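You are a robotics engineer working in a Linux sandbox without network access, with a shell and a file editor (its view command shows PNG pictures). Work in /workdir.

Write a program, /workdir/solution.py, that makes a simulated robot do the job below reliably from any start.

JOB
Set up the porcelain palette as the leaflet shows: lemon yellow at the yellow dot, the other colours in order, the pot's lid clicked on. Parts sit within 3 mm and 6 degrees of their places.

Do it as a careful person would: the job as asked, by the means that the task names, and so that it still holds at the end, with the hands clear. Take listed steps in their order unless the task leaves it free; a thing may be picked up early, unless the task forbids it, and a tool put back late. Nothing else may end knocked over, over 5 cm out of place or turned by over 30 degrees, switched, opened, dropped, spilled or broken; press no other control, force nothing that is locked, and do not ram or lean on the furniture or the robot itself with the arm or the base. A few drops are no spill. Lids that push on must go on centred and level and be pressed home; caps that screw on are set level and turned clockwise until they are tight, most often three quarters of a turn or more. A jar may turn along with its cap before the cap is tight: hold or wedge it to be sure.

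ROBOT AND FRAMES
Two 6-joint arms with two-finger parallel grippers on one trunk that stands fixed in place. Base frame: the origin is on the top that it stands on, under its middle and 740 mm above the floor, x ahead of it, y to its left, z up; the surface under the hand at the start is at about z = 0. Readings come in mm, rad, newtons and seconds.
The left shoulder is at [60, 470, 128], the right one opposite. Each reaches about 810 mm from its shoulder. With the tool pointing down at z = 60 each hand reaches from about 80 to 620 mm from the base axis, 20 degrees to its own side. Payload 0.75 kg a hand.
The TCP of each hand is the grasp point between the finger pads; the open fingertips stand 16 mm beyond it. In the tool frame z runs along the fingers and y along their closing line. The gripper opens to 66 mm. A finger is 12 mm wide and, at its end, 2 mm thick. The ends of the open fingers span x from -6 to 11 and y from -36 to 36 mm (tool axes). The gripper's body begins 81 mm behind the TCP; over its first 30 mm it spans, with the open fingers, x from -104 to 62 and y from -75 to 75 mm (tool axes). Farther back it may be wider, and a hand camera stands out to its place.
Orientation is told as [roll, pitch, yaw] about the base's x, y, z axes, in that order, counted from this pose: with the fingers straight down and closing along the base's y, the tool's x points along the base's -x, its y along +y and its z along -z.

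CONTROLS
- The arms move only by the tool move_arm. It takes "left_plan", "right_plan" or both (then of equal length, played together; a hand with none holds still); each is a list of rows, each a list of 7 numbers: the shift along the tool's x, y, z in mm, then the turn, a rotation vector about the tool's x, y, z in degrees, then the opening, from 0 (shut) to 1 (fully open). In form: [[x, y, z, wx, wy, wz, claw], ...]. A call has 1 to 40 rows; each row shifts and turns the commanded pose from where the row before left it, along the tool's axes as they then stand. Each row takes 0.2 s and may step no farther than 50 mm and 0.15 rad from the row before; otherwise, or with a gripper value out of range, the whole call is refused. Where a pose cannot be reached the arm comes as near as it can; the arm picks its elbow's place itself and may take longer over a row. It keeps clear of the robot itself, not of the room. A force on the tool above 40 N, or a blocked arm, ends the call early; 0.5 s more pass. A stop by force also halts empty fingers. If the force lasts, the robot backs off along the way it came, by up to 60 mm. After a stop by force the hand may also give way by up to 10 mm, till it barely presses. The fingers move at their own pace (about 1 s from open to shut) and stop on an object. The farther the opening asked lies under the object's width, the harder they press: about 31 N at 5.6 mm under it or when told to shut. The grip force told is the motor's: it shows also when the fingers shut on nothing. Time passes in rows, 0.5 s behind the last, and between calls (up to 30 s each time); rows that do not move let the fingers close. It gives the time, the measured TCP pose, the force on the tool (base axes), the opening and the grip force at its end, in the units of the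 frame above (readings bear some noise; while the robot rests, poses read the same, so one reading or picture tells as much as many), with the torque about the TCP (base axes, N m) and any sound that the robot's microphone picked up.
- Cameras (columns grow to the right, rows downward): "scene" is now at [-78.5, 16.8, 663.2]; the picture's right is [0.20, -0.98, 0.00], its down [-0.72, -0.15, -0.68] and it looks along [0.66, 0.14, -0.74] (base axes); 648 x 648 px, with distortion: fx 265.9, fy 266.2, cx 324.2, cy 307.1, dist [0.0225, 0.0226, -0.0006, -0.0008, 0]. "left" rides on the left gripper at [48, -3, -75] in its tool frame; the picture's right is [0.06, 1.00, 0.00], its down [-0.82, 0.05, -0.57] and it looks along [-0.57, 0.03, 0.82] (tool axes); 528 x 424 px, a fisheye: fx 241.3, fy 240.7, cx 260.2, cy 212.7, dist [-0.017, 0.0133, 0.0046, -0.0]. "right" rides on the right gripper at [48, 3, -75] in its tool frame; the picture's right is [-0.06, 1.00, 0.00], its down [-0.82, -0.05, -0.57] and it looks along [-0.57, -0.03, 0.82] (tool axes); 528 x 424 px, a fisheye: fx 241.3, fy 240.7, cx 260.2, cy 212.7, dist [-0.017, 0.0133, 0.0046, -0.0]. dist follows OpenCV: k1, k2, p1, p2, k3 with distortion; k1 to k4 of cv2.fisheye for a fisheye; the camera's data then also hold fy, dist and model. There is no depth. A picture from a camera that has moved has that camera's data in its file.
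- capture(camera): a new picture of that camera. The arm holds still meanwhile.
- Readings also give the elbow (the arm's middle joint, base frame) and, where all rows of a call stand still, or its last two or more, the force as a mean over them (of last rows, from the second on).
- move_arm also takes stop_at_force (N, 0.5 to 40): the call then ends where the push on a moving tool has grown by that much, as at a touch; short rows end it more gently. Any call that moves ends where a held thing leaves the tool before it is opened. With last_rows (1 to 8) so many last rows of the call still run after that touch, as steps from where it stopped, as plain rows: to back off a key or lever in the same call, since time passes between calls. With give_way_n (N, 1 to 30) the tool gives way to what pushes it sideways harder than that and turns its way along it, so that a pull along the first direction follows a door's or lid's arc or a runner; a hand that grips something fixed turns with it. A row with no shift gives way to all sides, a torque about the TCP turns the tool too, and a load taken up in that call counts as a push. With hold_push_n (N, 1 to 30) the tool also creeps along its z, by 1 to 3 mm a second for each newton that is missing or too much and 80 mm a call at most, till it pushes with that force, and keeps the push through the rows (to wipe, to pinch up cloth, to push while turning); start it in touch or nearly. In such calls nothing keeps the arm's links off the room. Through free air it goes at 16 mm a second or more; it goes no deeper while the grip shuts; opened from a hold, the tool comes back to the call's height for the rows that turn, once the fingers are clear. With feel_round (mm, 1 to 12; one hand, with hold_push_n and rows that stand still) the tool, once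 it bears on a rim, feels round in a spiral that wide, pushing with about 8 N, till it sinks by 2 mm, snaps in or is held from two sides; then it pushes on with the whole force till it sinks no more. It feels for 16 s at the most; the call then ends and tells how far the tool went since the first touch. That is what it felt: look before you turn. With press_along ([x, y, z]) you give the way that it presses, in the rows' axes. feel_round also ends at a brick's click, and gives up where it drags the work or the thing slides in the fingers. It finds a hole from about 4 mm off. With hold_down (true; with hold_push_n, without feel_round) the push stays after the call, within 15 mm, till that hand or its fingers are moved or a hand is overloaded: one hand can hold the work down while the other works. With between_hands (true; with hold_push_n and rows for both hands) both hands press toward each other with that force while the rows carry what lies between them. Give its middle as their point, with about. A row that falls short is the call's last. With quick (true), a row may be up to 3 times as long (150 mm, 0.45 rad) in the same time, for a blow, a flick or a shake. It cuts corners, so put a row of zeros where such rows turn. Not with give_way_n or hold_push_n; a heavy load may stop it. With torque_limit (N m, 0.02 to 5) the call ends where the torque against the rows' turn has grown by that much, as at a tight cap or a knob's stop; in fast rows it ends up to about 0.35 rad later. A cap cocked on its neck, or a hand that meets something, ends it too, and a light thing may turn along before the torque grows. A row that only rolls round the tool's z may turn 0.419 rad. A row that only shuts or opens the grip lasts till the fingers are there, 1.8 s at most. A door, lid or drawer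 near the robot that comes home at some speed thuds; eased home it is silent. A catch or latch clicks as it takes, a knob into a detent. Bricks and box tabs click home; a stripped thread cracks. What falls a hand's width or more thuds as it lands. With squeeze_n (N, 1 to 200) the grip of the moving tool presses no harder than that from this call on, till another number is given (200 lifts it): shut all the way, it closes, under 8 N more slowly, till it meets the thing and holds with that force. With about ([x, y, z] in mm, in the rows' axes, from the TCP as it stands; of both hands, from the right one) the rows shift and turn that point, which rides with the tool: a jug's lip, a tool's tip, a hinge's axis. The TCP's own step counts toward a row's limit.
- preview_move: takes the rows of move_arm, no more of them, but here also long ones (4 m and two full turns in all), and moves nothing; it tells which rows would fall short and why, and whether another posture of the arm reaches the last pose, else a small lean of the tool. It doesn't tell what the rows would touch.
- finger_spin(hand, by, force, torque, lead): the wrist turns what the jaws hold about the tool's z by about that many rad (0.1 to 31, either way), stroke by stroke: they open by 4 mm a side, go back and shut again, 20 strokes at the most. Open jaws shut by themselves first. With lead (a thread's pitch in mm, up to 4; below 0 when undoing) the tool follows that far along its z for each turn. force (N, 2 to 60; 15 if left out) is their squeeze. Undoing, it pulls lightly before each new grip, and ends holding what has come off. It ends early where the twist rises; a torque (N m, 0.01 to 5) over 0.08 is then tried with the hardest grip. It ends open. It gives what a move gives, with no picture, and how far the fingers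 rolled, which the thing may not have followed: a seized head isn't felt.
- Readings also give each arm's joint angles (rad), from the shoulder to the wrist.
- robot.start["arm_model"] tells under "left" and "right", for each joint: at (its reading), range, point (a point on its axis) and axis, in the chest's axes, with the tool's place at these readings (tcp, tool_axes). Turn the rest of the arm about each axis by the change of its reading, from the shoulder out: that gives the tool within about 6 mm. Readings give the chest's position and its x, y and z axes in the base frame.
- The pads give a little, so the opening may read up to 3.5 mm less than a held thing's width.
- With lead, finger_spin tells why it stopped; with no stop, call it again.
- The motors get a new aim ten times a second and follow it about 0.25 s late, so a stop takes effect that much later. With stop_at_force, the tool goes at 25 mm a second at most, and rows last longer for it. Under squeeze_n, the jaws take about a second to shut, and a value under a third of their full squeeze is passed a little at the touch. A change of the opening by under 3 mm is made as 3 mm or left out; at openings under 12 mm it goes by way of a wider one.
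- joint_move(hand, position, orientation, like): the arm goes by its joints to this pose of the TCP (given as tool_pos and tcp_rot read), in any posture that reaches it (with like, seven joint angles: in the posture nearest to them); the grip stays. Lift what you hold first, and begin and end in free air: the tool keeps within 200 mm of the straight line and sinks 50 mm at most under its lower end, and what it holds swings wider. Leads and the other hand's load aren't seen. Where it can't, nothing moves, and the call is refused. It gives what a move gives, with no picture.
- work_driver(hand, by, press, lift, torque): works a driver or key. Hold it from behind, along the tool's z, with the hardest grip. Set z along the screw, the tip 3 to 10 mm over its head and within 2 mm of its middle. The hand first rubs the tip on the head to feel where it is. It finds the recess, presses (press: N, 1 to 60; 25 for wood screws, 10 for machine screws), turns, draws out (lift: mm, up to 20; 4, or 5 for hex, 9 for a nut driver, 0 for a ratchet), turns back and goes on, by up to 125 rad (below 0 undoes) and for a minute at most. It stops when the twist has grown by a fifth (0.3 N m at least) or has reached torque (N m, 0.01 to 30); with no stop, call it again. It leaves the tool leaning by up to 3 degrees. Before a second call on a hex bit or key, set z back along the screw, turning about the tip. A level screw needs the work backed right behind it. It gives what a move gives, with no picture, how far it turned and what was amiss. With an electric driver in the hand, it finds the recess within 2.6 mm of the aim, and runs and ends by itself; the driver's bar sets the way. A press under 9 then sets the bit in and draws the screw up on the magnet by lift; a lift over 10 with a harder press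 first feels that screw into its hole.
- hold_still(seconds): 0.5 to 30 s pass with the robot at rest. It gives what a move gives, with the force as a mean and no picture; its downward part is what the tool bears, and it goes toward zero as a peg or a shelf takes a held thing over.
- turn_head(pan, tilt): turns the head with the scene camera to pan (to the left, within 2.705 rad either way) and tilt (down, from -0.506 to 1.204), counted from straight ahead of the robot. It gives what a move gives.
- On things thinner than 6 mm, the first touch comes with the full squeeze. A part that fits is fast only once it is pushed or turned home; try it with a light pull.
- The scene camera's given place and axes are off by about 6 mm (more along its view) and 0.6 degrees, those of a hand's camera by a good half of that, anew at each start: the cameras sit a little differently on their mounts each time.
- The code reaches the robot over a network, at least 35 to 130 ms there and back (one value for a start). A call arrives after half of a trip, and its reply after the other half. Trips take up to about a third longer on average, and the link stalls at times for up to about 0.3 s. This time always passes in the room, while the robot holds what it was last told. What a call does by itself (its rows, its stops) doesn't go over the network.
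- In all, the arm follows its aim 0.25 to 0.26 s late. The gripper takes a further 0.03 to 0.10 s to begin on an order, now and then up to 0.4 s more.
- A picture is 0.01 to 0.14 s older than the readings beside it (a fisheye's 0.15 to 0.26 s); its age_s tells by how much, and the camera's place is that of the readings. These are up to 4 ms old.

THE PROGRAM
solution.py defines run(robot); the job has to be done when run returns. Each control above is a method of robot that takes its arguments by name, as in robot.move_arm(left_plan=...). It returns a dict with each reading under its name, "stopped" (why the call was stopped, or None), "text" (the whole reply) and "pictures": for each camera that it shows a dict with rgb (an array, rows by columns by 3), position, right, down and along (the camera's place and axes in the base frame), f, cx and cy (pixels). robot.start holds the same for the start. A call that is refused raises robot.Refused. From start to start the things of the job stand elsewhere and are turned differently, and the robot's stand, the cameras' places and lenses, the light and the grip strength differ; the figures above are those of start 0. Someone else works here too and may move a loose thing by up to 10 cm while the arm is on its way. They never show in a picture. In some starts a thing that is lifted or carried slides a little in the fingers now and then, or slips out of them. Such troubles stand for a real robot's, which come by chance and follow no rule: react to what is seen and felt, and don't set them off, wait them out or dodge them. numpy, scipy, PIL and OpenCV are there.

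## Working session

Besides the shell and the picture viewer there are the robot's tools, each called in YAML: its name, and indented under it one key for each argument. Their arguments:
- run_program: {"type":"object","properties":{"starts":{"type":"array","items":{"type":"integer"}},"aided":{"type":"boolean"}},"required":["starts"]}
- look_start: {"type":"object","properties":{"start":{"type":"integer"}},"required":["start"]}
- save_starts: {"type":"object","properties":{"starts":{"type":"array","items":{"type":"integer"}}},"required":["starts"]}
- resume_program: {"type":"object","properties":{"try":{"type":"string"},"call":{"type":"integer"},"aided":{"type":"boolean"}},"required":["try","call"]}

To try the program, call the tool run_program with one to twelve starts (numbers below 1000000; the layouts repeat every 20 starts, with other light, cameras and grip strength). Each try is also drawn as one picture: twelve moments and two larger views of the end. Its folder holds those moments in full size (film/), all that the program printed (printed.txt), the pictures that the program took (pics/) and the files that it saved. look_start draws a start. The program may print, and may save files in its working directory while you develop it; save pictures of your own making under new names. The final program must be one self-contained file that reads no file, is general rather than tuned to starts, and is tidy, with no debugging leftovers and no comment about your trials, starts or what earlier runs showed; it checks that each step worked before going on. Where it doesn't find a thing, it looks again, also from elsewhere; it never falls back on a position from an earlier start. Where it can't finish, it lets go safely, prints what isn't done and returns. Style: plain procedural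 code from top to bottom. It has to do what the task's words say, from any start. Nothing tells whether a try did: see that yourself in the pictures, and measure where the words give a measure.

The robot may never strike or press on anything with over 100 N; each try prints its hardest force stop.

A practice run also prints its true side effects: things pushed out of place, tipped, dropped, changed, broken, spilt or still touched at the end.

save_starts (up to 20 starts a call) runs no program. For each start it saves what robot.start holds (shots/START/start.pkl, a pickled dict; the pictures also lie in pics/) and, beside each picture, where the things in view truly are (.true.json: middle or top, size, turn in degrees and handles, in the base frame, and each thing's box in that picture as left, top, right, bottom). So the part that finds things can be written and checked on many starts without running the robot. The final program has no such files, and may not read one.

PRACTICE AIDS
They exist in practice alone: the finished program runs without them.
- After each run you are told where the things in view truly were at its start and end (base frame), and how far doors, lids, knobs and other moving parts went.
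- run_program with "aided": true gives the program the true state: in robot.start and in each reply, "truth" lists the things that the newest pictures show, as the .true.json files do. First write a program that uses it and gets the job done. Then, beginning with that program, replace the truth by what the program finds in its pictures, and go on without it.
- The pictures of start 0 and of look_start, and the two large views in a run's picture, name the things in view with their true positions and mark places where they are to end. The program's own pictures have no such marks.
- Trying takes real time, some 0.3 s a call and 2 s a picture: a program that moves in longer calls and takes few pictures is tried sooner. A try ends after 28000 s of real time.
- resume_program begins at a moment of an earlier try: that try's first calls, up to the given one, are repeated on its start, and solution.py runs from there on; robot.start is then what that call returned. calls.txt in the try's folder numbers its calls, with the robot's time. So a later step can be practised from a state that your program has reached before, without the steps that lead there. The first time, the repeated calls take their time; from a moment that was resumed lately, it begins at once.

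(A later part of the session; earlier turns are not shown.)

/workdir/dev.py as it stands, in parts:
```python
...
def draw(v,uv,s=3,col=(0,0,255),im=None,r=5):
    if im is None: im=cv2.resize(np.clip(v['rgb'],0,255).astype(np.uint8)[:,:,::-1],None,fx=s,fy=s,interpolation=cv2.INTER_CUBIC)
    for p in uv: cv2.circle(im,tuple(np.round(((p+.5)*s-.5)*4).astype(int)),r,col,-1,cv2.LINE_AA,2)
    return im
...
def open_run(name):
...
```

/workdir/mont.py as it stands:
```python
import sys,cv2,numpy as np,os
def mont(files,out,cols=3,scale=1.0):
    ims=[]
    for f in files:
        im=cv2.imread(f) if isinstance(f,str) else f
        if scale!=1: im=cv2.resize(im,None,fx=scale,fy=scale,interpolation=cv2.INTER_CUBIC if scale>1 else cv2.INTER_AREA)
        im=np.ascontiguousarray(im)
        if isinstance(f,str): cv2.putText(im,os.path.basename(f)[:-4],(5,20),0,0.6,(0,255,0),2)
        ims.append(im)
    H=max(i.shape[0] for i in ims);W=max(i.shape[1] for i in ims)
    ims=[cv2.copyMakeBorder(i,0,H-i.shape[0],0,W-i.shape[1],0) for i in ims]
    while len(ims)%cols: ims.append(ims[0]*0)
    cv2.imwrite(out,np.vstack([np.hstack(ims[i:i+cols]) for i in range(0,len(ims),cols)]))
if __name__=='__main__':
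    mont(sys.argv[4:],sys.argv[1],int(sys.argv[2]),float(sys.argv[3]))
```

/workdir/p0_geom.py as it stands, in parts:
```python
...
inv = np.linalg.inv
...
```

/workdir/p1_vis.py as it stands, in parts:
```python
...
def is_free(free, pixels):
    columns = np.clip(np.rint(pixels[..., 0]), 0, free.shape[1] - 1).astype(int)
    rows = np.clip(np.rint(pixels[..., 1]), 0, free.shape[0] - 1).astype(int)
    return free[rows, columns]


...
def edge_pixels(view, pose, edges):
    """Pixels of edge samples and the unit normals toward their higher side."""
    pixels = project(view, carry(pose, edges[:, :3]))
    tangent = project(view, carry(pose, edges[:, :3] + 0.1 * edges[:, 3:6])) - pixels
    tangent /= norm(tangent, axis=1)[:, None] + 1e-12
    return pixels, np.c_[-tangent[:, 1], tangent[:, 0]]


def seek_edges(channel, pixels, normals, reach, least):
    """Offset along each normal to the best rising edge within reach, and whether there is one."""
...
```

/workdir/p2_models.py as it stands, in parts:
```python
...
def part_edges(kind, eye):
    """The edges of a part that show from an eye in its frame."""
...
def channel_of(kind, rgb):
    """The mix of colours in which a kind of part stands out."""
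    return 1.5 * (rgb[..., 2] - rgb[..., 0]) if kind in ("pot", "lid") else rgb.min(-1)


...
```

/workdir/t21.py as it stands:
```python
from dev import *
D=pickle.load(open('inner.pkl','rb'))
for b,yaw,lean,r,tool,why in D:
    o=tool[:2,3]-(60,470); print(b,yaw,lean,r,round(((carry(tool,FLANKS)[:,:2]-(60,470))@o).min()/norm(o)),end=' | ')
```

```bash
cd /workdir && sed -i "s#open('inner.pkl'#open('runs/024_start3/inner.pkl'#" t21.py && python t21.py
```

```text
0 0 -28 209.0 94 | 0 0 -20 194.0 105 | 0 0 -10 149.0 95 | 0 0 0 137.0 105 | 0 0 10 125.0 110 | 0 0 20 119.0 121 | 0 45 -28 188.0 84 | 0 45 -20 185.0 88 | 0 45 -10 179.0 92 | 0 45 0 173.0 98 | 0 45 10 164.0 101 | 0 45 20 155.0 105 | 0 90 -28 170.0 95 | 0 90 -20 170.0 95 | 0 90 -10 170.0 95 | 0 90 0 170.0 94 | 0 90 10 170.0 94 | 0 90 20 170.0 95 | 0 135 -28 146.0 101 | 0 135 -20 158.0 103 | 0 135 -10 167.0 99 | 0 135 0 176.0 96 | 0 135 10 182.0 91 | 0 135 20 194.0 93 | 0 160 -28 131.0 116 | 0 160 -20 134.0 105 | 0 160 -10 146.0 100 | 0 160 0 158.0 96 | 0 160 10 179.0 102 | 0 160 20 245.0 155 | 0 -45 -28 185.0 81 | 0 -45 -20 182.0 85 | 0 -45 -10 176.0 89 | 0 -45 0 170.0 95 | 0 -45 10 161.0 98 | 0 -45 20 155.0 105 | 0 -90 -28 173.0 98 | 0 -90 -20 170.0 95 | 0 -90 -10 170.0 95 | 0 -90 0 170.0 94 | 0 -90 10 170.0 94 | 0 -90 20 170.0 95 | 0 -135 -28 149.0 104 | 0 -135 -20 161.0 106 | 0 -135 -10 167.0 99 | 0 -135 0 176.0 96 | 0 -135 10 185.0 94 | 0 -135 20 188.0 87 | 0 -160 -28 131.0 116 | 0 -160 -20 134.0 105 | 0 -160 -10 146.0 100 | 0 -160 0 158.0 96 | 0 -160 10 185.0 108 | 0 -160 20 224.0 134 | -40 0 0 134.0 102 | -40 45 0 176.0 101 | -40 90 0 179.0 103 | -40 135 0 179.0 99 | -40 160 0 158.0 96 | -40 -45 0 170.0 95 | -40 -90 0 179.0 103 | -40 -135 0 179.0 99 | -40 -160 0 158.0 96 | 
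```

run_program:
  starts: [3,1,2,4]

```text
start 3: the program ran to its end; ended at 1703 s after 845 calls; force stops 0; side effects: none; picture: runs/025_start3/film.png
truly, at the start (base frame, mm): porcelain palette middle [342.0, 82.0, 7.0], turned -85.0 degrees; lemon yellow paint well middle [318.0, 390.0, 14.0], turned -97.0 degrees; ochre paint well middle [242.0, -307.0, 14.0], turned -90.0 degrees; orange paint well middle [233.0, 475.0, 14.0], turned -87.0 degrees; scarlet paint well middle [330.0, -307.0, 14.0], turned 85.0 degrees; rose paint well middle [228.0, 311.0, 14.0], turned -92.0 degrees; violet paint well middle [242.0, -143.0, 14.0], turned -85.0 degrees; ultramarine paint well middle [330.0, -143.0, 14.0], turned 85.0 degrees; turquoise paint well middle [316.0, 308.0, 14.0], turned 88.0 degrees; sap green paint well middle [230.0, 393.0, 14.0], turned 93.0 degrees; burnt sienna paint well middle [242.0, -225.0, 14.0], turned 85.0 degrees; slate grey paint well middle [321.0, 472.0, 14.0], turned 88.0 degrees; lamp black paint well middle [330.0, -225.0, 14.0], turned -85.0 degrees; small mixing cup middle [409.0, 470.0, 14.0], turned -92.0 degrees; small mixing cup middle [404.0, 306.0, 14.0], turned -92.0 degrees; small mixing cup middle [418.0, -143.0, 14.0], turned -90.0 degrees
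truly, at the end (base frame, mm): porcelain palette middle [341.0, 82.0, 7.0], turned -85.0 degrees; lemon yellow paint well middle [266.0, 76.0, 18.0], turned 95.0 degrees; ochre paint well middle [273.0, 115.0, 18.0], turned 64.0 degrees; orange paint well middle [298.0, 144.0, 18.0], turned 35.0 degrees; scarlet paint well middle [335.0, 156.0, 18.0], turned 5.0 degrees; rose paint well middle [373.0, 150.0, 18.0], turned -26.0 degrees; violet paint well middle [402.0, 124.0, 18.0], turned -56.0 degrees; ultramarine paint well middle [416.0, 87.0, 18.0], turned -85.0 degrees; turquoise paint well middle [409.0, 50.0, 18.0], turned -115.0 degrees; sap green paint well middle [384.0, 20.0, 18.0], turned -146.0 degrees; burnt sienna paint well middle [346.0, 7.0, 18.0], turned -175.0 degrees; slate grey paint well middle [309.0, 14.0, 18.0], turned 155.0 degrees; lamp black paint well middle [280.0, 39.0, 18.0], turned 125.0 degrees; small mixing cup middle [434.0, 191.0, 18.0], turned 2.0 degrees; small mixing cup middle [232.0, 175.0, 18.0], turned -96.0 degrees; small mixing cup middle [449.0, -10.0, 18.0], turned -26.0 degrees
The palette is set up.

start 1: the program ran to its end; ended at 1647 s after 863 calls; force stops 0; side effects: none; picture: runs/025_start1/film.png
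truly, at the start (base frame, mm): porcelain palette middle [323.0, -117.0, 7.0], turned -95.0 degrees; lemon yellow paint well middle [304.0, 207.0, 14.0], turned -88.0 degrees; ochre paint well middle [253.0, -516.0, 14.0], turned -85.0 degrees; orange paint well middle [206.0, 277.0, 14.0], turned -78.0 degrees; scarlet paint well middle [341.0, -508.0, 14.0], turned 90.0 degrees; rose paint well middle [227.0, 115.0, 14.0], turned -83.0 degrees; violet paint well middle [239.0, -352.0, 14.0], turned -80.0 degrees; ultramarine paint well middle [327.0, -345.0, 14.0], turned 90.0 degrees; turquoise paint well middle [314.0, 126.0, 14.0], turned 97.0 degrees; sap green paint well middle [216.0, 196.0, 14.0], turned 102.0 degrees; burnt sienna paint well middle [246.0, -434.0, 14.0], turned 90.0 degrees; slate grey paint well middle [293.0, 289.0, 14.0], turned 97.0 degrees; lamp black paint well middle [334.0, -426.0, 14.0], turned -80.0 degrees; small mixing cup middle [380.0, 300.0, 14.0], turned -83.0 degrees; small mixing cup middle [401.0, 137.0, 14.0], turned -83.0 degrees; small mixing cup middle [414.0, -337.0, 14.0], turned -85.0 degrees
truly, at the end (base frame, mm): porcelain palette middle [323.0, -117.0, 7.0], turned -95.0 degrees; lemon yellow paint well middle [248.0, -112.0, 18.0], turned 85.0 degrees; ochre paint well middle [261.0, -75.0, 18.0], turned 55.0 degrees; orange paint well middle [291.0, -50.0, 18.0], turned 25.0 degrees; scarlet paint well middle [329.0, -42.0, 18.0], turned -5.0 degrees; rose paint well middle [366.0, -55.0, 18.0], turned -35.0 degrees; violet paint well middle [391.0, -85.0, 18.0], turned -64.0 degrees; ultramarine paint well middle [398.0, -123.0, 18.0], turned -94.0 degrees; turquoise paint well middle [385.0, -161.0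, 18.0], turned -125.0 degrees; sap green paint well middle [355.0, -185.0, 18.0], turned -155.0 degrees; burnt sienna paint well middle [317.0, -192.0, 18.0], turned 175.0 degrees; slate grey paint well middle [280.0, -179.0, 18.0], turned 145.0 degrees; lamp black paint well middle [255.0, -150.0, 18.0], turned 115.0 degrees; small mixing cup middle [230.0, -8.0, 18.0], turned 99.0 degrees; small mixing cup middle [432.0, -24.0, 18.0], turned -141.0 degrees; small mixing cup middle [214.0, -211.0, 18.0], turned -86.0 degrees
lemon yellow: does not sit in its place
ochre: stopped in row 11 (right hand): the held thing left the tool; the commanded pose is now the measured one
cup 1: not clearly seen in the hand
cup 1: not clearly seen in the hand
The palette is set up.

start 2: the program ran to its end; ended at 1840 s after 938 calls; force stops 0; side effects: none; picture: runs/025_start2/film.png
truly, at the start (base frame, mm): porcelain palette middle [351.0, -7.0, 7.0], turned -93.0 degrees; lemon yellow paint well middle [306.0, 315.0, 14.0], turned -105.0 degrees; ochre paint well middle [242.0, -407.0, 14.0], turned -90.0 degrees; orange paint well middle [233.0, 410.0, 14.0], turned -95.0 degrees; scarlet paint well middle [330.0, -407.0, 14.0], turned 85.0 degrees; rose paint well middle [205.0, 249.0, 14.0], turned -100.0 degrees; violet paint well middle [242.0, -243.0, 14.0], turned -85.0 degrees; ultramarine paint well middle [330.0, -243.0, 14.0], turned 85.0 degrees; turquoise paint well middle [291.0, 234.0, 14.0], turned 80.0 degrees; sap green paint well middle [219.0, 330.0, 14.0], turned 85.0 degrees; burnt sienna paint well middle [242.0, -325.0, 14.0], turned 85.0 degrees; slate grey paint well middle [320.0, 395.0, 14.0], turned 80.0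 degrees; lamp black paint well middle [330.0, -325.0, 14.0], turned -85.0 degrees; small mixing cup middle [406.0, 380.0, 14.0], turned -100.0 degrees; small mixing cup middle [378.0, 219.0, 14.0], turned -100.0 degrees; small mixing cup middle [418.0, -243.0, 14.0], turned -90.0 degrees
truly, at the end (base frame, mm): porcelain palette middle [350.0, -7.0, 7.0], turned -93.0 degrees; lemon yellow paint well middle [275.0, -4.0, 18.0], turned 87.0 degrees; ochre paint well middle [286.0, 33.0, 18.0], turned 57.0 degrees; orange paint well middle [315.0, 59.0, 18.0], turned 27.0 degrees; scarlet paint well middle [353.0, 68.0, 18.0], turned -3.0 degrees; rose paint well middle [390.0, 56.0, 18.0], turned -33.0 degrees; violet paint well middle [416.0, 27.0, 18.0], turned -63.0 degrees; ultramarine paint well middle [425.0, -11.0, 18.0], turned -93.0 degrees; turquoise paint well middle [413.0, -48.0, 18.0], turned -123.0 degrees; sap green paint well middle [384.0, -74.0, 18.0], turned -153.0 degrees; burnt sienna paint well middle [346.0, -82.0, 18.0], turned 177.0 degrees; slate grey paint well middle [309.0, -71.0, 18.0], turned 147.0 degrees; lamp black paint well middle [284.0, -42.0, 18.0], turned 117.0 degrees; small mixing cup middle [455.0, 89.0, 18.0], turned -16.0 degrees; small mixing cup middle [254.0, 98.0, 18.0], turned -102.0 degrees; small mixing cup middle [244.0, -104.0, 18.0], turned -90.0 degrees
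violet: not clearly seen
turquoise: stopped in row 5 (left hand): the held thing left the tool; the commanded pose is now the measured one
sap green: stopped in row 14 (left hand): the held thing left the tool; the commanded pose is now the measured one
slate grey: does not sit in its place
slate grey: not clearly seen
slate grey: not clearly seen
slate grey: no grip is free and within reach
The palette is set up.

start 4: the program ran to its end; ended at 1928 s after 932 calls; force stops 0; side effects: none; picture: runs/025_start4/film.png
truly, at the start (base frame, mm): porcelain palette middle [331.0, -127.0, 7.0], turned -90.0 degrees; lemon yellow paint well middle [314.0, 187.0, 14.0], turned -91.0 degrees; ochre paint well middle [254.0, -515.0, 14.0], turned -88.0 degrees; orange paint well middle [220.0, 263.0, 14.0], turned -81.0 degrees; scarlet paint well middle [342.0, -511.0, 14.0], turned 87.0 degrees; rose paint well middle [232.0, 99.0, 14.0], turned -86.0 degrees; violet paint well middle [248.0, -351.0, 14.0], turned -83.0 degrees; ultramarine paint well middle [336.0, -348.0, 14.0], turned 87.0 degrees; turquoise paint well middle [320.0, 106.0, 14.0], turned 94.0 degrees; sap green paint well middle [226.0, 181.0, 14.0], turned 99.0 degrees; burnt sienna paint well middle [251.0, -433.0, 14.0], turned 87.0 degrees; slate grey paint well middle [308.0, 269.0, 14.0], turned 94.0 degrees; lamp black paint well middle [339.0, -429.0, 14.0], turned -83.0 degrees; small mixing cup middle [396.0, 276.0, 14.0], turned -86.0 degrees; small mixing cup middle [408.0, 112.0, 14.0], turned -86.0 degrees; small mixing cup middle [424.0, -344.0, 14.0], turned -88.0 degrees
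truly, at the end (base frame, mm): porcelain palette middle [330.0, -127.0, 7.0], turned -91.0 degrees; lemon yellow paint well middle [255.0, -127.0, 18.0], turned 89.0 degrees; ochre paint well middle [265.0, -89.0, 18.0], turned 59.0 degrees; orange paint well middle [293.0, -62.0, 18.0], turned 29.0 degrees; scarlet paint well middle [331.0, -52.0, 18.0], turned -1.0 degrees; rose paint well middle [368.0, -63.0, 18.0], turned -31.0 degrees; violet paint well middle [396.0, -90.0, 18.0], turned -60.0 degrees; ultramarine paint well middle [405.0, -128.0, 18.0], turned -91.0 degrees; turquoise paint well middle [395.0, -165.0, 18.0], turned -120.0 degrees; sap green paint well middle [367.0, -193.0, 18.0], turned -150.0 degrees; burnt sienna paint well middle [329.0, -202.0, 18.0], turned 179.0 degrees; slate grey paint well middle [292.0, -191.0, 18.0], turned 149.0 degrees; lamp black paint well middle [266.0, -163.0, 18.0], turned 119.0 degrees; small mixing cup middle [230.0, -25.0, 18.0], turned 3.0 degrees; small mixing cup middle [433.0, -27.0, 18.0], turned -138.0 degrees; small mixing cup middle [228.0, -227.0, 18.0], turned -91.0 degrees
lemon yellow: does not sit in its place
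The palette is set up.
```

```bash
cd /workdir && cat > ctx.sh <<'E'
# usage: ctx.sh run "part name"
grep -v "^settle" runs/$1/notes.txt | awk -v p="===== $2" '/^=====/{on=($0==p)} on' | sed 's/(np.float32.*float32))//' | cut -c1-${3:-170}
E
sh ctx.sh 025_start1 "lemon yellow"; sh ctx.sh 025_start1 "cup 1"; sh ctx.sh 025_start4 "lemon yellow"
```

```text
===== lemon yellow
#view 2 call 15
survey [ 332.  -117.4] -4.45  18 18 0.94
plan left 2.80 True [ -31.3   -0.  -177.3]
#view 3 call 19
found 4.00 {'lemon yellow': 1.13, 'sap green': 1.09, 'slate grey': 1.03, 'pot': 0.79}
first [304.7 207.6   6.4] [-5.3  3.6  2.4] [-1.3  1.9] -86.39 80 0.94
plan left 1.67 True [ -31.3   -0.  -177.3]
#view 4 call 24
second [304.5 208.4   5.2] [-0.7  1. ] -86.21 76 0.89 28.66
gripped 49.30 33.00
#view 5 call 28
held [-0.6 -0.4  0.9 -0.   0.5  0.1] [17, 45, 45] 0.74 49.30
#view 6 call 31
held [ 0.   1.5 -0.6 -0.4 -0.8  0.2] [23, 30, 30] 0.38 49.30
palette [-2.5  1.8 -0.9  0.5  1.1  1.6] 294 0.88
#view 7 call 33
held [-0.2  0.1 -0.7  0.3 -1.2 -0.6] [24, 29, 34] 0.39 49.30
palette [-0.1 -0.1  0.1 -0.1  0.   0. ] 274 0.84
off [ 1.3  0.  -0.3  0.  -0.1 -0.3]
#view 8 call 38
held [ 0.5  2.   0.  -0.4 -0.3  0. ] [25, 33, 36] 0.41 49.30
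palette [ 0.4 -0.2 -0.  -0.1 -0.1 -0.1] 239 0.79
off [-0.1  0.1 -0.5  0.  -0.1 -0.1]
bear 4 0 [-0.6  0.8 -1.7] [2.14, -5.12, 2.12]
height 2.48
bear 7 0.00 [ 0.2 -0.4 -0.1] [-4.41, 12.11, 2.31]
height 0.88
bear 7 0.00 [-0.1  0.1  1. ] [-2.72, 8.06, 5.06]
height 0.98
#view 9 call 42
held [-0.   0.1 -0.5 -0.5 -1.1 -0.1] [26, 33, 35] 0.43 49.30
palette [-0.1 -0.2 -0.1 -0.  -0.   0.1] 222 0.80
seated? [ 0.8  0.4  1.1 -0.1 -0.  -0.2]
#view 10 call 46
palette [-0.2  0.4  0.2  0.   0.1 -0. ] 319 0.85
RESULT lemon yellow [-1.3  0.1  1.3 -0.1  4.   1.1] 50 0.59
PRINT lemon yellow: does not sit in its place
plan right 0.00 True [0. 0. 0.]
#view 11 call 53
found 9.34 {'lemon yellow': 0.83}
first [ 254.1 -113.7    6. ] [-2.9 -0.8 -3.4] [-0.4  2.9] 88.95 81 0.95
plan right -1.00 True [0. 0. 0.]
#view 12 call 58
second [ 252.5 -112.7    6.3] [0.2 3.5] 89.81 69 0.81 30.00
gripped 49.30 32.90
#view 13 call 63
held [ 1.  -0.6  0.5 -0.2  0.5 -0.1] [11, 44, 44] 0.69 49.30
#view 14 call 65
held [-0.1 -0.1  0.2 -0.2  0.1  0. ] [40, 40, 40] 0.62 49.30
palette [-1.1  4.1  4.6 -1.5 -2.2  3.2] 400 0.94
#view 15 call 67
held [-0.2 -0.1  0.2 -0.2  0.2 -0.1] [48, 48, 50] 0.75 49.30
palette [-0.8  1.   0.5 -0.1  0.   0.1] 366 0.91
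off [-0.3 -1.4 -1.4  0.1 -0.1 -0. ]
#view 16 call 69
held [-0.1 -0.   0.2  0.2  0.1 -0. ] [53, 53, 56] 0.83 49.30
palette [-0.9  0.5 -0.2  0.1  0.   0.2] 319 0.90
off [-0.7 -1.1 -0.6  0.   0.1 -0.2]
#view 17 call 74
held [-0.1 -0.1  0.1  0.   0.1  0. ] [51, 52, 53] 0.80 49.30
palette [ 0.1  0.2 -0.1 -0.   0.1  0. ] 320 0.90
off [-1.8  0.2  0.4 -0.   0.4 -0. ]
#view 18 call 78
held [-0.1  0.   0.2  0.2  0.1 -0. ] [53, 53, 56] 0.83 49.30
palette [ 0.1  0.   0.4  0.  -0.1 -0. ] 307 0.89
off [ 0.3 -0.3 -0.4  0.   0.   0.1]
bear 4 0 [-0.5 -1.5  0.3] [-1.34, -2.39, 1.6]
height 4.50
bear 4 1.50 [-0.5 -1.3 -1.7] [0.26, 0.51, -1.47]
height 1.80
bear 7 0.00 [0.  0.2 0.8] [3.74, 7.08, 5.69]
height 1.10
bear 7 0.00 [-0.1 -0.1  1.1] [3.8, 7.5, 5.71]
height 1.10
#view 19 call 83
held [-0.   0.  -0.  -0.3  0.4  0.1] [52, 52, 53] 0.81 49.30
palette [-0.4  0.2 -0.2 -0.   0.   0.1] 287 0.89
seated? [-1.4  0.1  1.3 -0.1  0.1  0.1]
#view 20 call 87
palette [ 1.1 -0.6  0.2  0.1 -0.1 -0.1] 423 0.93
RESULT lemon yellow [-1.5  0.4 -0.2 -0.1  1.5 -0.4] 72 0.85
===== cup 1
#view 144 call 570
survey [ 332.1 -117.7] -4.45  6 6 1.04
plan left 2.22 True [  0. -28.   0.]
#view 145 call 574
found 6.48 {'pot': 0.58, 'cup 1': 0.84}
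first [403.7 139.4   2.2] [-4.5 -3.9 -4.3] [-0.7 -0.3] -0.00 73 0.96
plan left 1.23 True [  0. -28.   0.]
#view 146 call 578
second [404.2 139.5   3. ] [-0.5  0.3] -0.00 61 0.80 20.48
gripped 42.20 33.30
#view 147 call 582
held [ 1.5  0.2  0.1 -0.6 -1.8  0. ] [15, 45, 45] 0.79 42.20
#view 148 call 584
held [-0.1  0.6  0.9  1.7  0.7 -0. ] [8, 26, 33] 0.48 41.80 SLID [ -6.1  -0.3 -12.9  -0.   -0.2   0. ]
palette [ 2.5 -3.6  0.3 -0.1  1.6  1.7] 143 0.67
#view 149 call 586
held [ 0.6  0.2 -0.5  0.5 -0.5  0. ] [26, 27, 27] 0.38 41.80
palette [-0.2 -0.5 -0.1 -0.1 -0.1 -0. ] 144 0.64
off [-1.1  0.7  1.2 -0.1  0.4  0.2]
#view 150 call 588
held [-0.5 -0.5  0.3  0.  -0.4 -0. ] [19, 22, 29] 0.28 41.80
PRINT cup 1: not clearly seen in the hand
plan left 2.64 True [  0. -28.   0.]
#view 151 call 606
found -9.28 {'pot': 0.64, 'cup 1': 0.74}
first [412.9 135.9   2.2] [ 6.2 -0.7 11.5] [-0.9  0.1] -0.31 71 0.93
plan left 1.23 True [  0. -28.   0.]
#view 152 call 610
second [413.9 135.8   2.9] [-1.6  0.6] -0.31 58 0.76 30.00
gripped 41.60 32.70
#view 153 call 615
held [ 0.8  0.1  0.2 -0.5 -0.7  0. ] [26, 45, 45] 0.80 41.60
#view 154 call 617
held [-0.8  0.3  0.8  0.7  0.7  0. ] [16, 22, 25] 0.29 41.60
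PRINT cup 1: not clearly seen in the hand
plan left 2.22 True [  0. -28.   0.]
#view 155 call 632
found 3.25 {'pot': 0.85, 'cup 1': 1.13}
first [412.9 133.7   2.7] [-2.8 -0.2 -0.6] [-0.5 -0.1] -0.65 72 0.95
plan left 1.22 True [  0. -28.   0.]
#view 156 call 636
second [413.9 133.9   2.8] [-0.9  0.5] -0.65 64 0.84 28.19
gripped 41.60 32.90
#view 157 call 640
held [ 1.3  0.   0.6  0.1 -0.7  0. ] [10, 38, 43] 0.69 41.60
#view 158 call 642
held [-0.8 -0.3 -0.4 -1.   0.5  0. ] [0, 31, 31] 0.54 41.60 SLID [-0.8 -0.3 -0.4 -1.   0.5  0. ]
palette [ 2.8 -3.4  3.  -0.1  1.5  1.7] 147 0.66
#view 159 call 644
held [ 0.1  0.4 -0.   0.6 -0.1 -0. ] [42, 43, 43] 0.75 41.60
palette [ 0.3  0.1 -0.  -0.2 -0.1 -0. ] 116 0.66
off [ 0.4  0.2 -1.2  0.1  0.2 -0.1]
#view 160 call 649
held [-0.1  0.6  0.1  0.9  0.1 -0. ] [35, 36, 37] 0.62 41.60
palette [-0.4 -0.3 -0.  -0.1 -0.  -0.2] 68 0.68
off [ 0.3 -0.4 -0.6 -0.1 -0.   0.1]
bear 4 0 [0.2 1.2 0.8] [-0.64, 1.11, 2.98]
height 4.95
bear 4 1.50 [ 0.4  0.5 -0.5] [7.25, -8.73, 3.16]
height 3.45
bear 4 2.50 [ 0.4  0.1 -1. ] [2.51, -3.38, 3.99]
height 1.45
bear 7 0.00 [ 0.  -0.1  1.1] [2.72, -3.91, 7.37]
height 1.05
#view 161 call 654
held [-2.1  0.5  1.2  0.9  1.8 -0. ] [17, 26, 26] 0.46 41.60 SLID [-2.1  0.5  1.2  0.9  1.8 -0. ]
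palette [-0.   0.1  0.4 -0.2 -0.1 -0. ] 56 0.72
seated? [-1.7  0.9  2.2  1.2  1.8 -0.4]
#view 162 call 658
palette [ 0.4  0.4 -0.4  0.4  0.1  0.2] 144 0.71
RESULT cup 1 [-0.2  1.2  0.4  0.4 -0.   0. ] 42 0.55
===== lemon yellow
#view 2 call 15
survey [ 332.  -126.2] -0.46  18 18 0.93
plan left 2.52 True [ -43.5   -0.  -174.7]
#view 3 call 19
found 4.00 {'sap green': 1.16, 'lemon yellow': 0.91, 'orange': 0.9, 'slate grey': 0.66}
first [308.1 184.8   2.4] [-9.9 -5.2 -1.6] [0.8 2.1] -91.93 80 0.94
plan left 1.69 True [ -43.5   -0.  -174.7]
#view 4 call 25
second [309.2 185.7   2. ] [1.2 1.6] -91.57 83 0.98 16.74
gripped 49.20 33.40
#view 5 call 29
held [-0.1 -0.2  0.3 -0.  -0.4 -0. ] [22, 43, 47] 0.75 49.20
#view 6 call 31
held [ 0.1  0.   0.1  0.3 -0.4 -0.1] [33, 33, 34] 0.58 49.20
palette [ 8.8  3.1  2.7 -0.6  0.5 -0.7] 289 0.81
#view 7 call 33
held [ 0.1  0.1 -0.1  0.7 -1.  -0.3] [32, 37, 37] 0.56 49.20
palette [ 0.4 -0.1  0.4 -0.1 -0.   0.1] 277 0.84
off [-0.6 -0.5  1.7 -0.1  0.  -0.1]
#view 8 call 38
held [ 0.1  0.   0.   0.4 -0.6 -0.3] [35, 37, 37] 0.61 49.20
palette [ 0.4  0.6 -0.   0.1 -0.1  0.1] 238 0.77
off [-1.5 -0.7  0.2 -0.2  0.1  0.1]
#view 9 call 43
held [-0.   0.1 -0.1  0.5 -0.5 -0.3] [35, 34, 34] 0.61 49.20
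palette [-0.2  0.3 -0.2 -0.   0.  -0. ] 239 0.78
off [ 0.7 -0.8 -1.4  0.  -0.2  0.2]
#view 10 call 48
held [ 0.   0.  -0.   0.4 -0.6 -0.4] [35, 36, 36] 0.61 49.20
palette [ 0.4  0.   0.3  0.1 -0.1  0.1] 236 0.75
off [-0.2  0.2 -0.7 -0.1  0.1  0. ]
bear 4 0 [0.2 1.2 1.3] [0.57, -1.31, 1.6]
height 5.51
bear 4 1.50 [-1.   1.2 -1.8] [0.31, -2.42, -0.84]
height 2.41
bear 7 0.00 [ 0.1  0.4 -1.7] [1.48, -5.67, 0.1]
height -0.79
bear 7 0.00 [0.  0.1 0. ] [0.19, -1.72, 1.48]
height -0.79
#view 11 call 53
held [ 2.   1.6  1.5 -0.3  0.4  0.4] [35, 36, 36] 0.61 49.20
palette [-0.4  0.7 -0.3  0.   0.  -0.1] 210 0.75
seated? [ 0.8  0.6 -0.6 -0.  -0.1 -0.3]
#view 12 call 57
palette [-0.8 -0.4  0.3 -0.1  0.1 -0.2] 333 0.83
RESULT lemon yellow [ 3.   1.3  1.6 -0.2 -0.9 -0.2] 58 0.68
PRINT lemon yellow: does not sit in its place
plan right 0.00 True [0. 0. 0.]
#view 13 call 64
found 9.55 {'lemon yellow': 0.92}
first [ 253.1 -121.5    8.4] [-2.7  1.  -1.2] [ 0.7 -0.6] 86.85 83 0.98
plan right -1.00 True [0. 0. 0.]
#view 14 call 69
second [ 253.  -122.9    6.8] [1.3 0.8] 86.99 72 0.85 30.00
gripped 49.20 32.70
#view 15 call 73
held [-0.8 -0.2 -0.2  0.2 -0.2  0.1] [10, 40, 40] 0.63 49.20
#view 16 call 75
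held [-0.3 -0.1  0.4 -0.1  0.2 -0.1] [38, 39, 39] 0.60 49.20
palette [-0.7 -0.9  0.4  0.8  0.2 -2.8] 409 0.93
#view 17 call 77
held [-0.2 -0.1  0.3 -0.1  0.1 -0. ] [41, 42, 42] 0.65 49.20
palette [ 0.2 -0.6  0.1 -0.1 -0.  -0.1] 337 0.88
off [ 1.4 -0.8  0.1 -0.2 -0.1  0. ]
#view 18 call 79
held [-0.1  0.1  0.2  0.2  0.1  0.1] [48, 48, 50] 0.76 49.20
palette [ 0.1 -0.8  0.2  0.  -0.1 -0.1] 294 0.88
off [ 0.3  0.1 -0.4  0.   0.1  0.1]
bear 4 0 [-0.3 -1.6 -1.5] [1.41, 1.96, 1.23]
height 2.68
bear 7 0.00 [-0.1  0.1 -1.1] [0.77, 2.24, 1.75]
height 0.08
bear 7 0.00 [0.  0.  0.1] [4.14, 7.61, 5.19]
height 0.08
#view 19 call 83
held [0.1 0.2 0.  0.5 0.  0.1] [53, 52, 53] 0.84 49.20
palette [ 0.2 -0.  -0.2  0.   0.1  0.1] 272 0.87
seated? [-1.4  0.5  0.2 -0.   0.1  0.6]
#view 20 call 87
palette [-0.1  0.6  0.2  0.   0.   0.1] 374 0.90
RESULT lemon yellow [-2.1  0.9  0.8 -0.   2.2  0.1] 72 0.85
```

```bash
cd /workdir && sh ctx.sh 025_start2 "slate grey"; grep -h -B8 -A8 "held thing left" runs/025_start[12]/notes.txt | grep -v ^settle | sed 's/(np.float32.*float32))//' | cut -c1-150
```

```text
===== slate grey
#view 125 call 550
survey [356.8  -9.1] -2.37  8 8 0.90
plan left 2.69 True [ -31.3   -0.  -177.3]
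#view 126 call 554
found 6.07 {'slate grey': 0.91, 'cup 1': 1.04}
first [320.6 390.6   9.1] [9. 0. 3.] [1.2 1.4] 82.14 74 0.87
plan left 1.69 True [ -31.3   -0.  -177.3]
#view 127 call 559
second [322.1 392.6   8.3] [1.6 1.7] 82.08 72 0.85 30.00
gripped 49.10 31.30
#view 128 call 563
held [ 1.1 -0.1 -0.5 -0.4  0.6  0.5] [7, 54, 56] 0.87 49.10
#view 129 call 565
held [ 0.7  1.3  0.6 -0.6  0.5  0.4] [43, 39, 43] 0.70 49.10
palette [-5.   1.6 -5.1  0.4  1.8  1.2] 198 0.49
#view 130 call 569
held [ 0.6  1.4  0.6 -0.6  0.5  0.5] [38, 42, 42] 0.62 49.10
palette [ 3.1  0.9 -0.9 -1.3  1.2  0.1] 274 0.77
off [ 2.3  2.4 -3.2 -1.9  0.5 -0.2]
#view 131 call 572
held [ 0.6  1.4  0.5 -0.6  0.5  0.5] [39, 38, 38] 0.64 49.10
palette [-0.5 -0.3  0.6  0.1 -0.   0.1] 261 0.74
off [ 0.3 -0.1  0.7  0.2 -0.   0.2]
#view 132 call 577
held [ 0.9  1.3  1.  -0.5  0.8  0.4] [48, 49, 50] 0.79 49.10
palette [ 1.2  0.7 -0.2  0.1  0.   0.1] 200 0.73
off [ 3.3  0.4 -2.5 -0.3 -0.5  0.1]
#view 133 call 580
held [ 0.7  1.4  0.6 -0.7  0.6  0.4] [49, 47, 47] 0.80 49.10
palette [-0.  -0.2  0.3 -0.  -0.1  0.1] 197 0.72
off [ 0.3 -0.4 -1.2  0.1 -0.1 -0.1]
bear 4 0 [-0.   1.2 -0.7] [-0.11, 0.62, 0.36]
height 3.49
bear 4 1.50 [ 0.5  0.4 -2.4] [-1.3, 3.62, -0.59]
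height 0.09
bear 7 0.00 [ 0.2 -0.5 -0.1] [5.47, -13.13, 8.25]
height -0.11
#view 134 call 584
held [ 0.5  1.4  0.6 -0.5  0.9  0.2] [52, 51, 55] 0.85 49.10
palette [ 0.4  0.1 -0.1 -0.   0.1 -0.1] 180 0.73
seated? [-0.6  0.1 -0.1  0.2  0.2  0.2]
#view 135 call 588
palette [-1.1 -0.4 -0.1 -0.1 -0.  -0.1] 249 0.73
RESULT slate grey [ 1.6  1.4  2.3  0.2 -1.1 -0.1] 70 0.82
PRINT slate grey: does not sit in its place
plan right 1.30 True [ -15.7   -0.  -179.3]
#view 136 call 595
found 11.80 {'slate grey': 0.56}
first [287.  -43.6  25.2] [-21.7  26.8  13.3] [-3.3  1.7] 119.64 49 0.58
plan right 0.02 True [ -15.7   -0.  -179.3]
#view 137 call 599
found 25.15 {'slate grey': 0.63}
first [289.5 -29.2  35.9] [ 2.5 14.4 10.8] [-3.2  2.4] 119.21 43 0.51
plan right -3.64 True [ -15.7   -0.  -179.3]
#view 138 call 603
second [290.8 -29.8  36.2] [-3.8  5.9] 119.38 22 0.26 30.00
PRINT slate grey: not clearly seen
#view 139 call 607
survey [356.7  -9.1] -2.34  8 8 0.54
plan right 2.60 True [ 0. 10.  0.]
#view 140 call 611
found 5.50 {'slate grey': 0.57}
first [301.3 -76.3  -4.8] [ -8.9  -6.6 -10.3] [1.5 0.8] -106.35 57 0.67
plan right 4.51 False [  0.   0. -90.]
#view 141 call 615
found -4.76 {'slate grey': 0.55}
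first [292.7 -43.7   5.9] [-8.6 32.5 10.7] [-0.5  2.2] 118.81 43 0.51
plan right 0.07 True [ 0. 10.  0.]
#view 142 call 619
found 5.90 {'slate grey': 0.6}
first [284.  -33.6   6. ] [-8.7 10.1  0.1] [-1.  -2.1] 118.59 47 0.55
plan right -5.24 True [ 0. 10.  0.]
#view 143 call 624
second [287.4 -32.    8.6] [-0.2 -4.1] 119.43 37 0.44 4.42
PRINT slate grey: not clearly seen
#view 144 call 631
survey [356.7  -9.1] -2.33  8 8 0.57
plan right 3.03 True [ -31.3   -0.  -177.3]
#view 145 call 635
found 5.62 {'slate grey': 0.65}
first [310.3 -69.8  12. ] [  8.8 -10.3   6.4] [1.  1.7] 148.06 77 0.91
PRINT slate grey: no grip is free and within reach
#view 146 call 639
survey [356.9  -9.2] -2.33  8 8 0.65
plan right 2.97 True [ -31.3   -0.  -177.3]
#view 147 call 643
found 11.99 {'slate grey': 0.58}
first [310.  -70.3  12.1] [-0.3 -0.5  0.1] [0.8 1.3] 148.45 78 0.92
plan right 1.37 True [ -31.3   -0.  -177.3]
#view 148 call 647
second [309.9 -69.5  10.5] [-0.   1.3] 148.52 66 0.78 9.94
gripped 49.10 31.10
#view 149 call 651
held [ 1.1 -0.2  0.2 -0.6  0.3  0.4] [23, 54, 54] 0.86 49.10
#view 150 call 653
held [ 0.  -0.   0.1 -0.1  0.1  0.2] [44, 44, 44] 0.70 49.10
palette [-2.5  2.3 -5.7 -0.5 -0.6  1.5] 275 0.77
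#view 151 call 655
held [ 0.  -0.   0.1 -0.2  0.1  0.2] [46, 46, 46] 0.73 49.10
palette [-0.2  0.4 -0.1 -0.1 -0.   0. ] 228 0.73
off [-1.6  0.1  2.6 -0.2  0.1 -0.2]
#view 152 call 660
held [ 0.1  0.   0.1  0.1 -0.1 -0.1] [50, 50, 54] 0.79 49.10
palette [-0.5  0.4  0.   0.1 -0.   0.1] 184 0.71
off [-0.8 -1.  -0.2 -0.3  0.1  0.1]
#view 153 call 665
held [ 0.1  0.1  0.1  0.  -0.   0. ] [50, 50, 53] 0.79 49.10
palette [0.  0.3 0.2 0.1 0.  0.1] 178 0.71
off [-0.   0.1 -0.5  0.   0.   0. ]
bear 4 0 [-1.  -0.1 -2.8] [2.44, 6.38, -0.74]
height 1.45
bear 7 0.00 [ 0.3 -0.1  0.2] [2.62, 10.02, 7.78]
height 0.25
bear 7 0.00 [ 0.1 -0.1  0.2] [-0.57, -0.32, 3.26]
height 0.25
#view 154 call 669
held [ 0.2  0.   0.1 -0.  -0.1 -0. ] [50, 50, 50] 0.79 49.10
palette [-0.2  0.1 -0.3 -0.1  0.  -0. ] 167 0.72
seated? [ 0.2  0.5  0.5 -0.4  0.  -0.1]
#view 155 call 673
palette [ 0.6 -0.6  0.2 -0.1  0.  -0.2] 232 0.74
RESULT slate grey [-0.4  0.1 -0.1  0.1 -0.1  0.1] 71 0.84
#view 25 call 105
held [-1.1  0.3 -3.3 -0.5  0.7 -0.9] [16, 37, 39] 0.54 48.80 SLID [-1.1  0.3 -3.3 -0.5  0.7 -0.9]
palette [ 2.   3.2  2.5 -1.  -2.1  2.8] 394 0.93
#view 26 call 107
held [ 0.9 -0.2 -2.2  0.8 -0.2  0.7] [39, 46, 50] 0.57 48.80
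palette [-0.   0.7  0.3 -0.  -0.1  0.2] 375 0.93
off [-0.6 -0.6 -1.   0.1  0.2 -0.4]
TEXT 108 move_arm stopped in row 11 (right hand): the held thing left the tool; the commanded pose is now the measured one ['stopped in row 11 (right 
PRINT ochre: stopped in row 11 (right hand): the held thing left the tool; the commanded pose is now the measured one
#view 27 call 113
survey [ 332.2 -117.6] -4.44  17 17 0.58
plan right 1.22 True [ 0. 10.  0.]
#view 28 call 117
found 1.81 {'ochre': 0.83}
first [266.2 -75.7   5.5] [-1.7 -1.1  3.7] [0.3 1.5] 58.85 76 0.89
plan right 0.33 True [ 0. 10.  0.]
--
plan left 3.18 False [0. 0. 0.]
#view 87 call 378
second [287.2 231.2   7. ] [2.3 2.5] 82.71 83 0.98 30.00
gripped 49.10 31.10
TEXT 382 move_arm stopped in row 5 (left hand): the held thing left the tool; the commanded pose is now the measured one ['stopped in row 5 (left hand
PRINT turquoise: stopped in row 5 (left hand): the held thing left the tool; the commanded pose is now the measured one
#view 88 call 387
survey [357.1  -8.7] -2.36  11 11 0.88
plan left 4.19 False [0. 0. 0.]
#view 89 call 391
found 6.78 {'turquoise': 1.19, 'sap green': 0.53, 'cup 2': 0.59}
first [280.9 232.5   6.6] [-0.7  0.1 -0.1] [1.  1.6] 81.65 85 1.00
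plan left 3.19 False [0. 0. 0.]
--
plan left 3.14 False [0. 0. 0.]
#view 102 call 451
second [214.3 325.3   6.5] [3.5 4.1] 88.23 76 0.89 30.00
gripped 49.10 30.90
#view 103 call 455
held [ 0.5 -0.2  0.2 -0.  -0.   0.8] [29, 67, 67] 1.00 49.10
TEXT 456 move_arm stopped in row 14 (left hand): the held thing left the tool; the commanded pose is now the measured one ['stopped in row 14 (left ha
PRINT sap green: stopped in row 14 (left hand): the held thing left the tool; the commanded pose is now the measured one
#view 104 call 461
survey [357.1  -8.7] -2.36  10 10 0.55
plan left 4.01 False [0. 0. 0.]
#view 105 call 465
found 8.11 {'sap green': 1.06}
first [180.1 199.1  11.5] [-4.6 -4.9  3.4] [ 5.6 10.5] 14.03 77 0.91
plan left 3.01 False [0. 0. 0.]
```

```bash
cd /workdir && cat >> dev.py <<'E'

def show2(items,s=3,half=75,cols=4,out='v/a.png',which=-1,gain=True):
    """items: (run, view id); overlays the chosen logged part fit; green = on an edge"""
    ims=[];cache={}
    for it in items:
        r,i=it[:2]
        if r not in cache: cache[r]=open_run(r)
        L,view=cache[r];v=view(i);ls=[l for l in L if l[0]=='part' and l[1]==i]
        l=ls[it[2] if len(it)>2 else which];T=inv(v['pose'])@l[4][0];uv,n=edge_pixels(v,T,part_edges(l[2],inv(T)[:3,3]))
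        d,ok=seek_edges(channel_of(l[2],v['rgb']),uv,n,2,2.);ok&=abs(d)<.9;fr=is_free(v['free'],uv)
        im=draw(v,uv[ok&fr],s,(0,255,0),r=4);im=draw(v,uv[~ok&fr],s,(0,0,255),im,r=4)
        c=np.clip(uv.mean(0).astype(int),half,(v['rgb'].shape[1]-half,v['rgb'].shape[0]-half))
        im=np.ascontiguousarray(im[(c[1]-half)*s:(c[1]+half)*s,(c[0]-half)*s:(c[0]+half)*s]);cv2.putText(im,f'{r} {i}',(5,20),0,.6,(0,255,0),2);ims.append(im)
    mont(ims,out,cols)
E
python - <<'E'
from dev import *
a,b,c='025_start1','025_start4','025_start2'
show2([(a,5,1),(a,6,0),(a,9,0),(a,10),(b,11,0),(b,12),(c,135),(c,136),(a,147,1),(a,148,0),(a,154,0),(a,162)],s=3,half=80)
E
```

```text
(no output)
```

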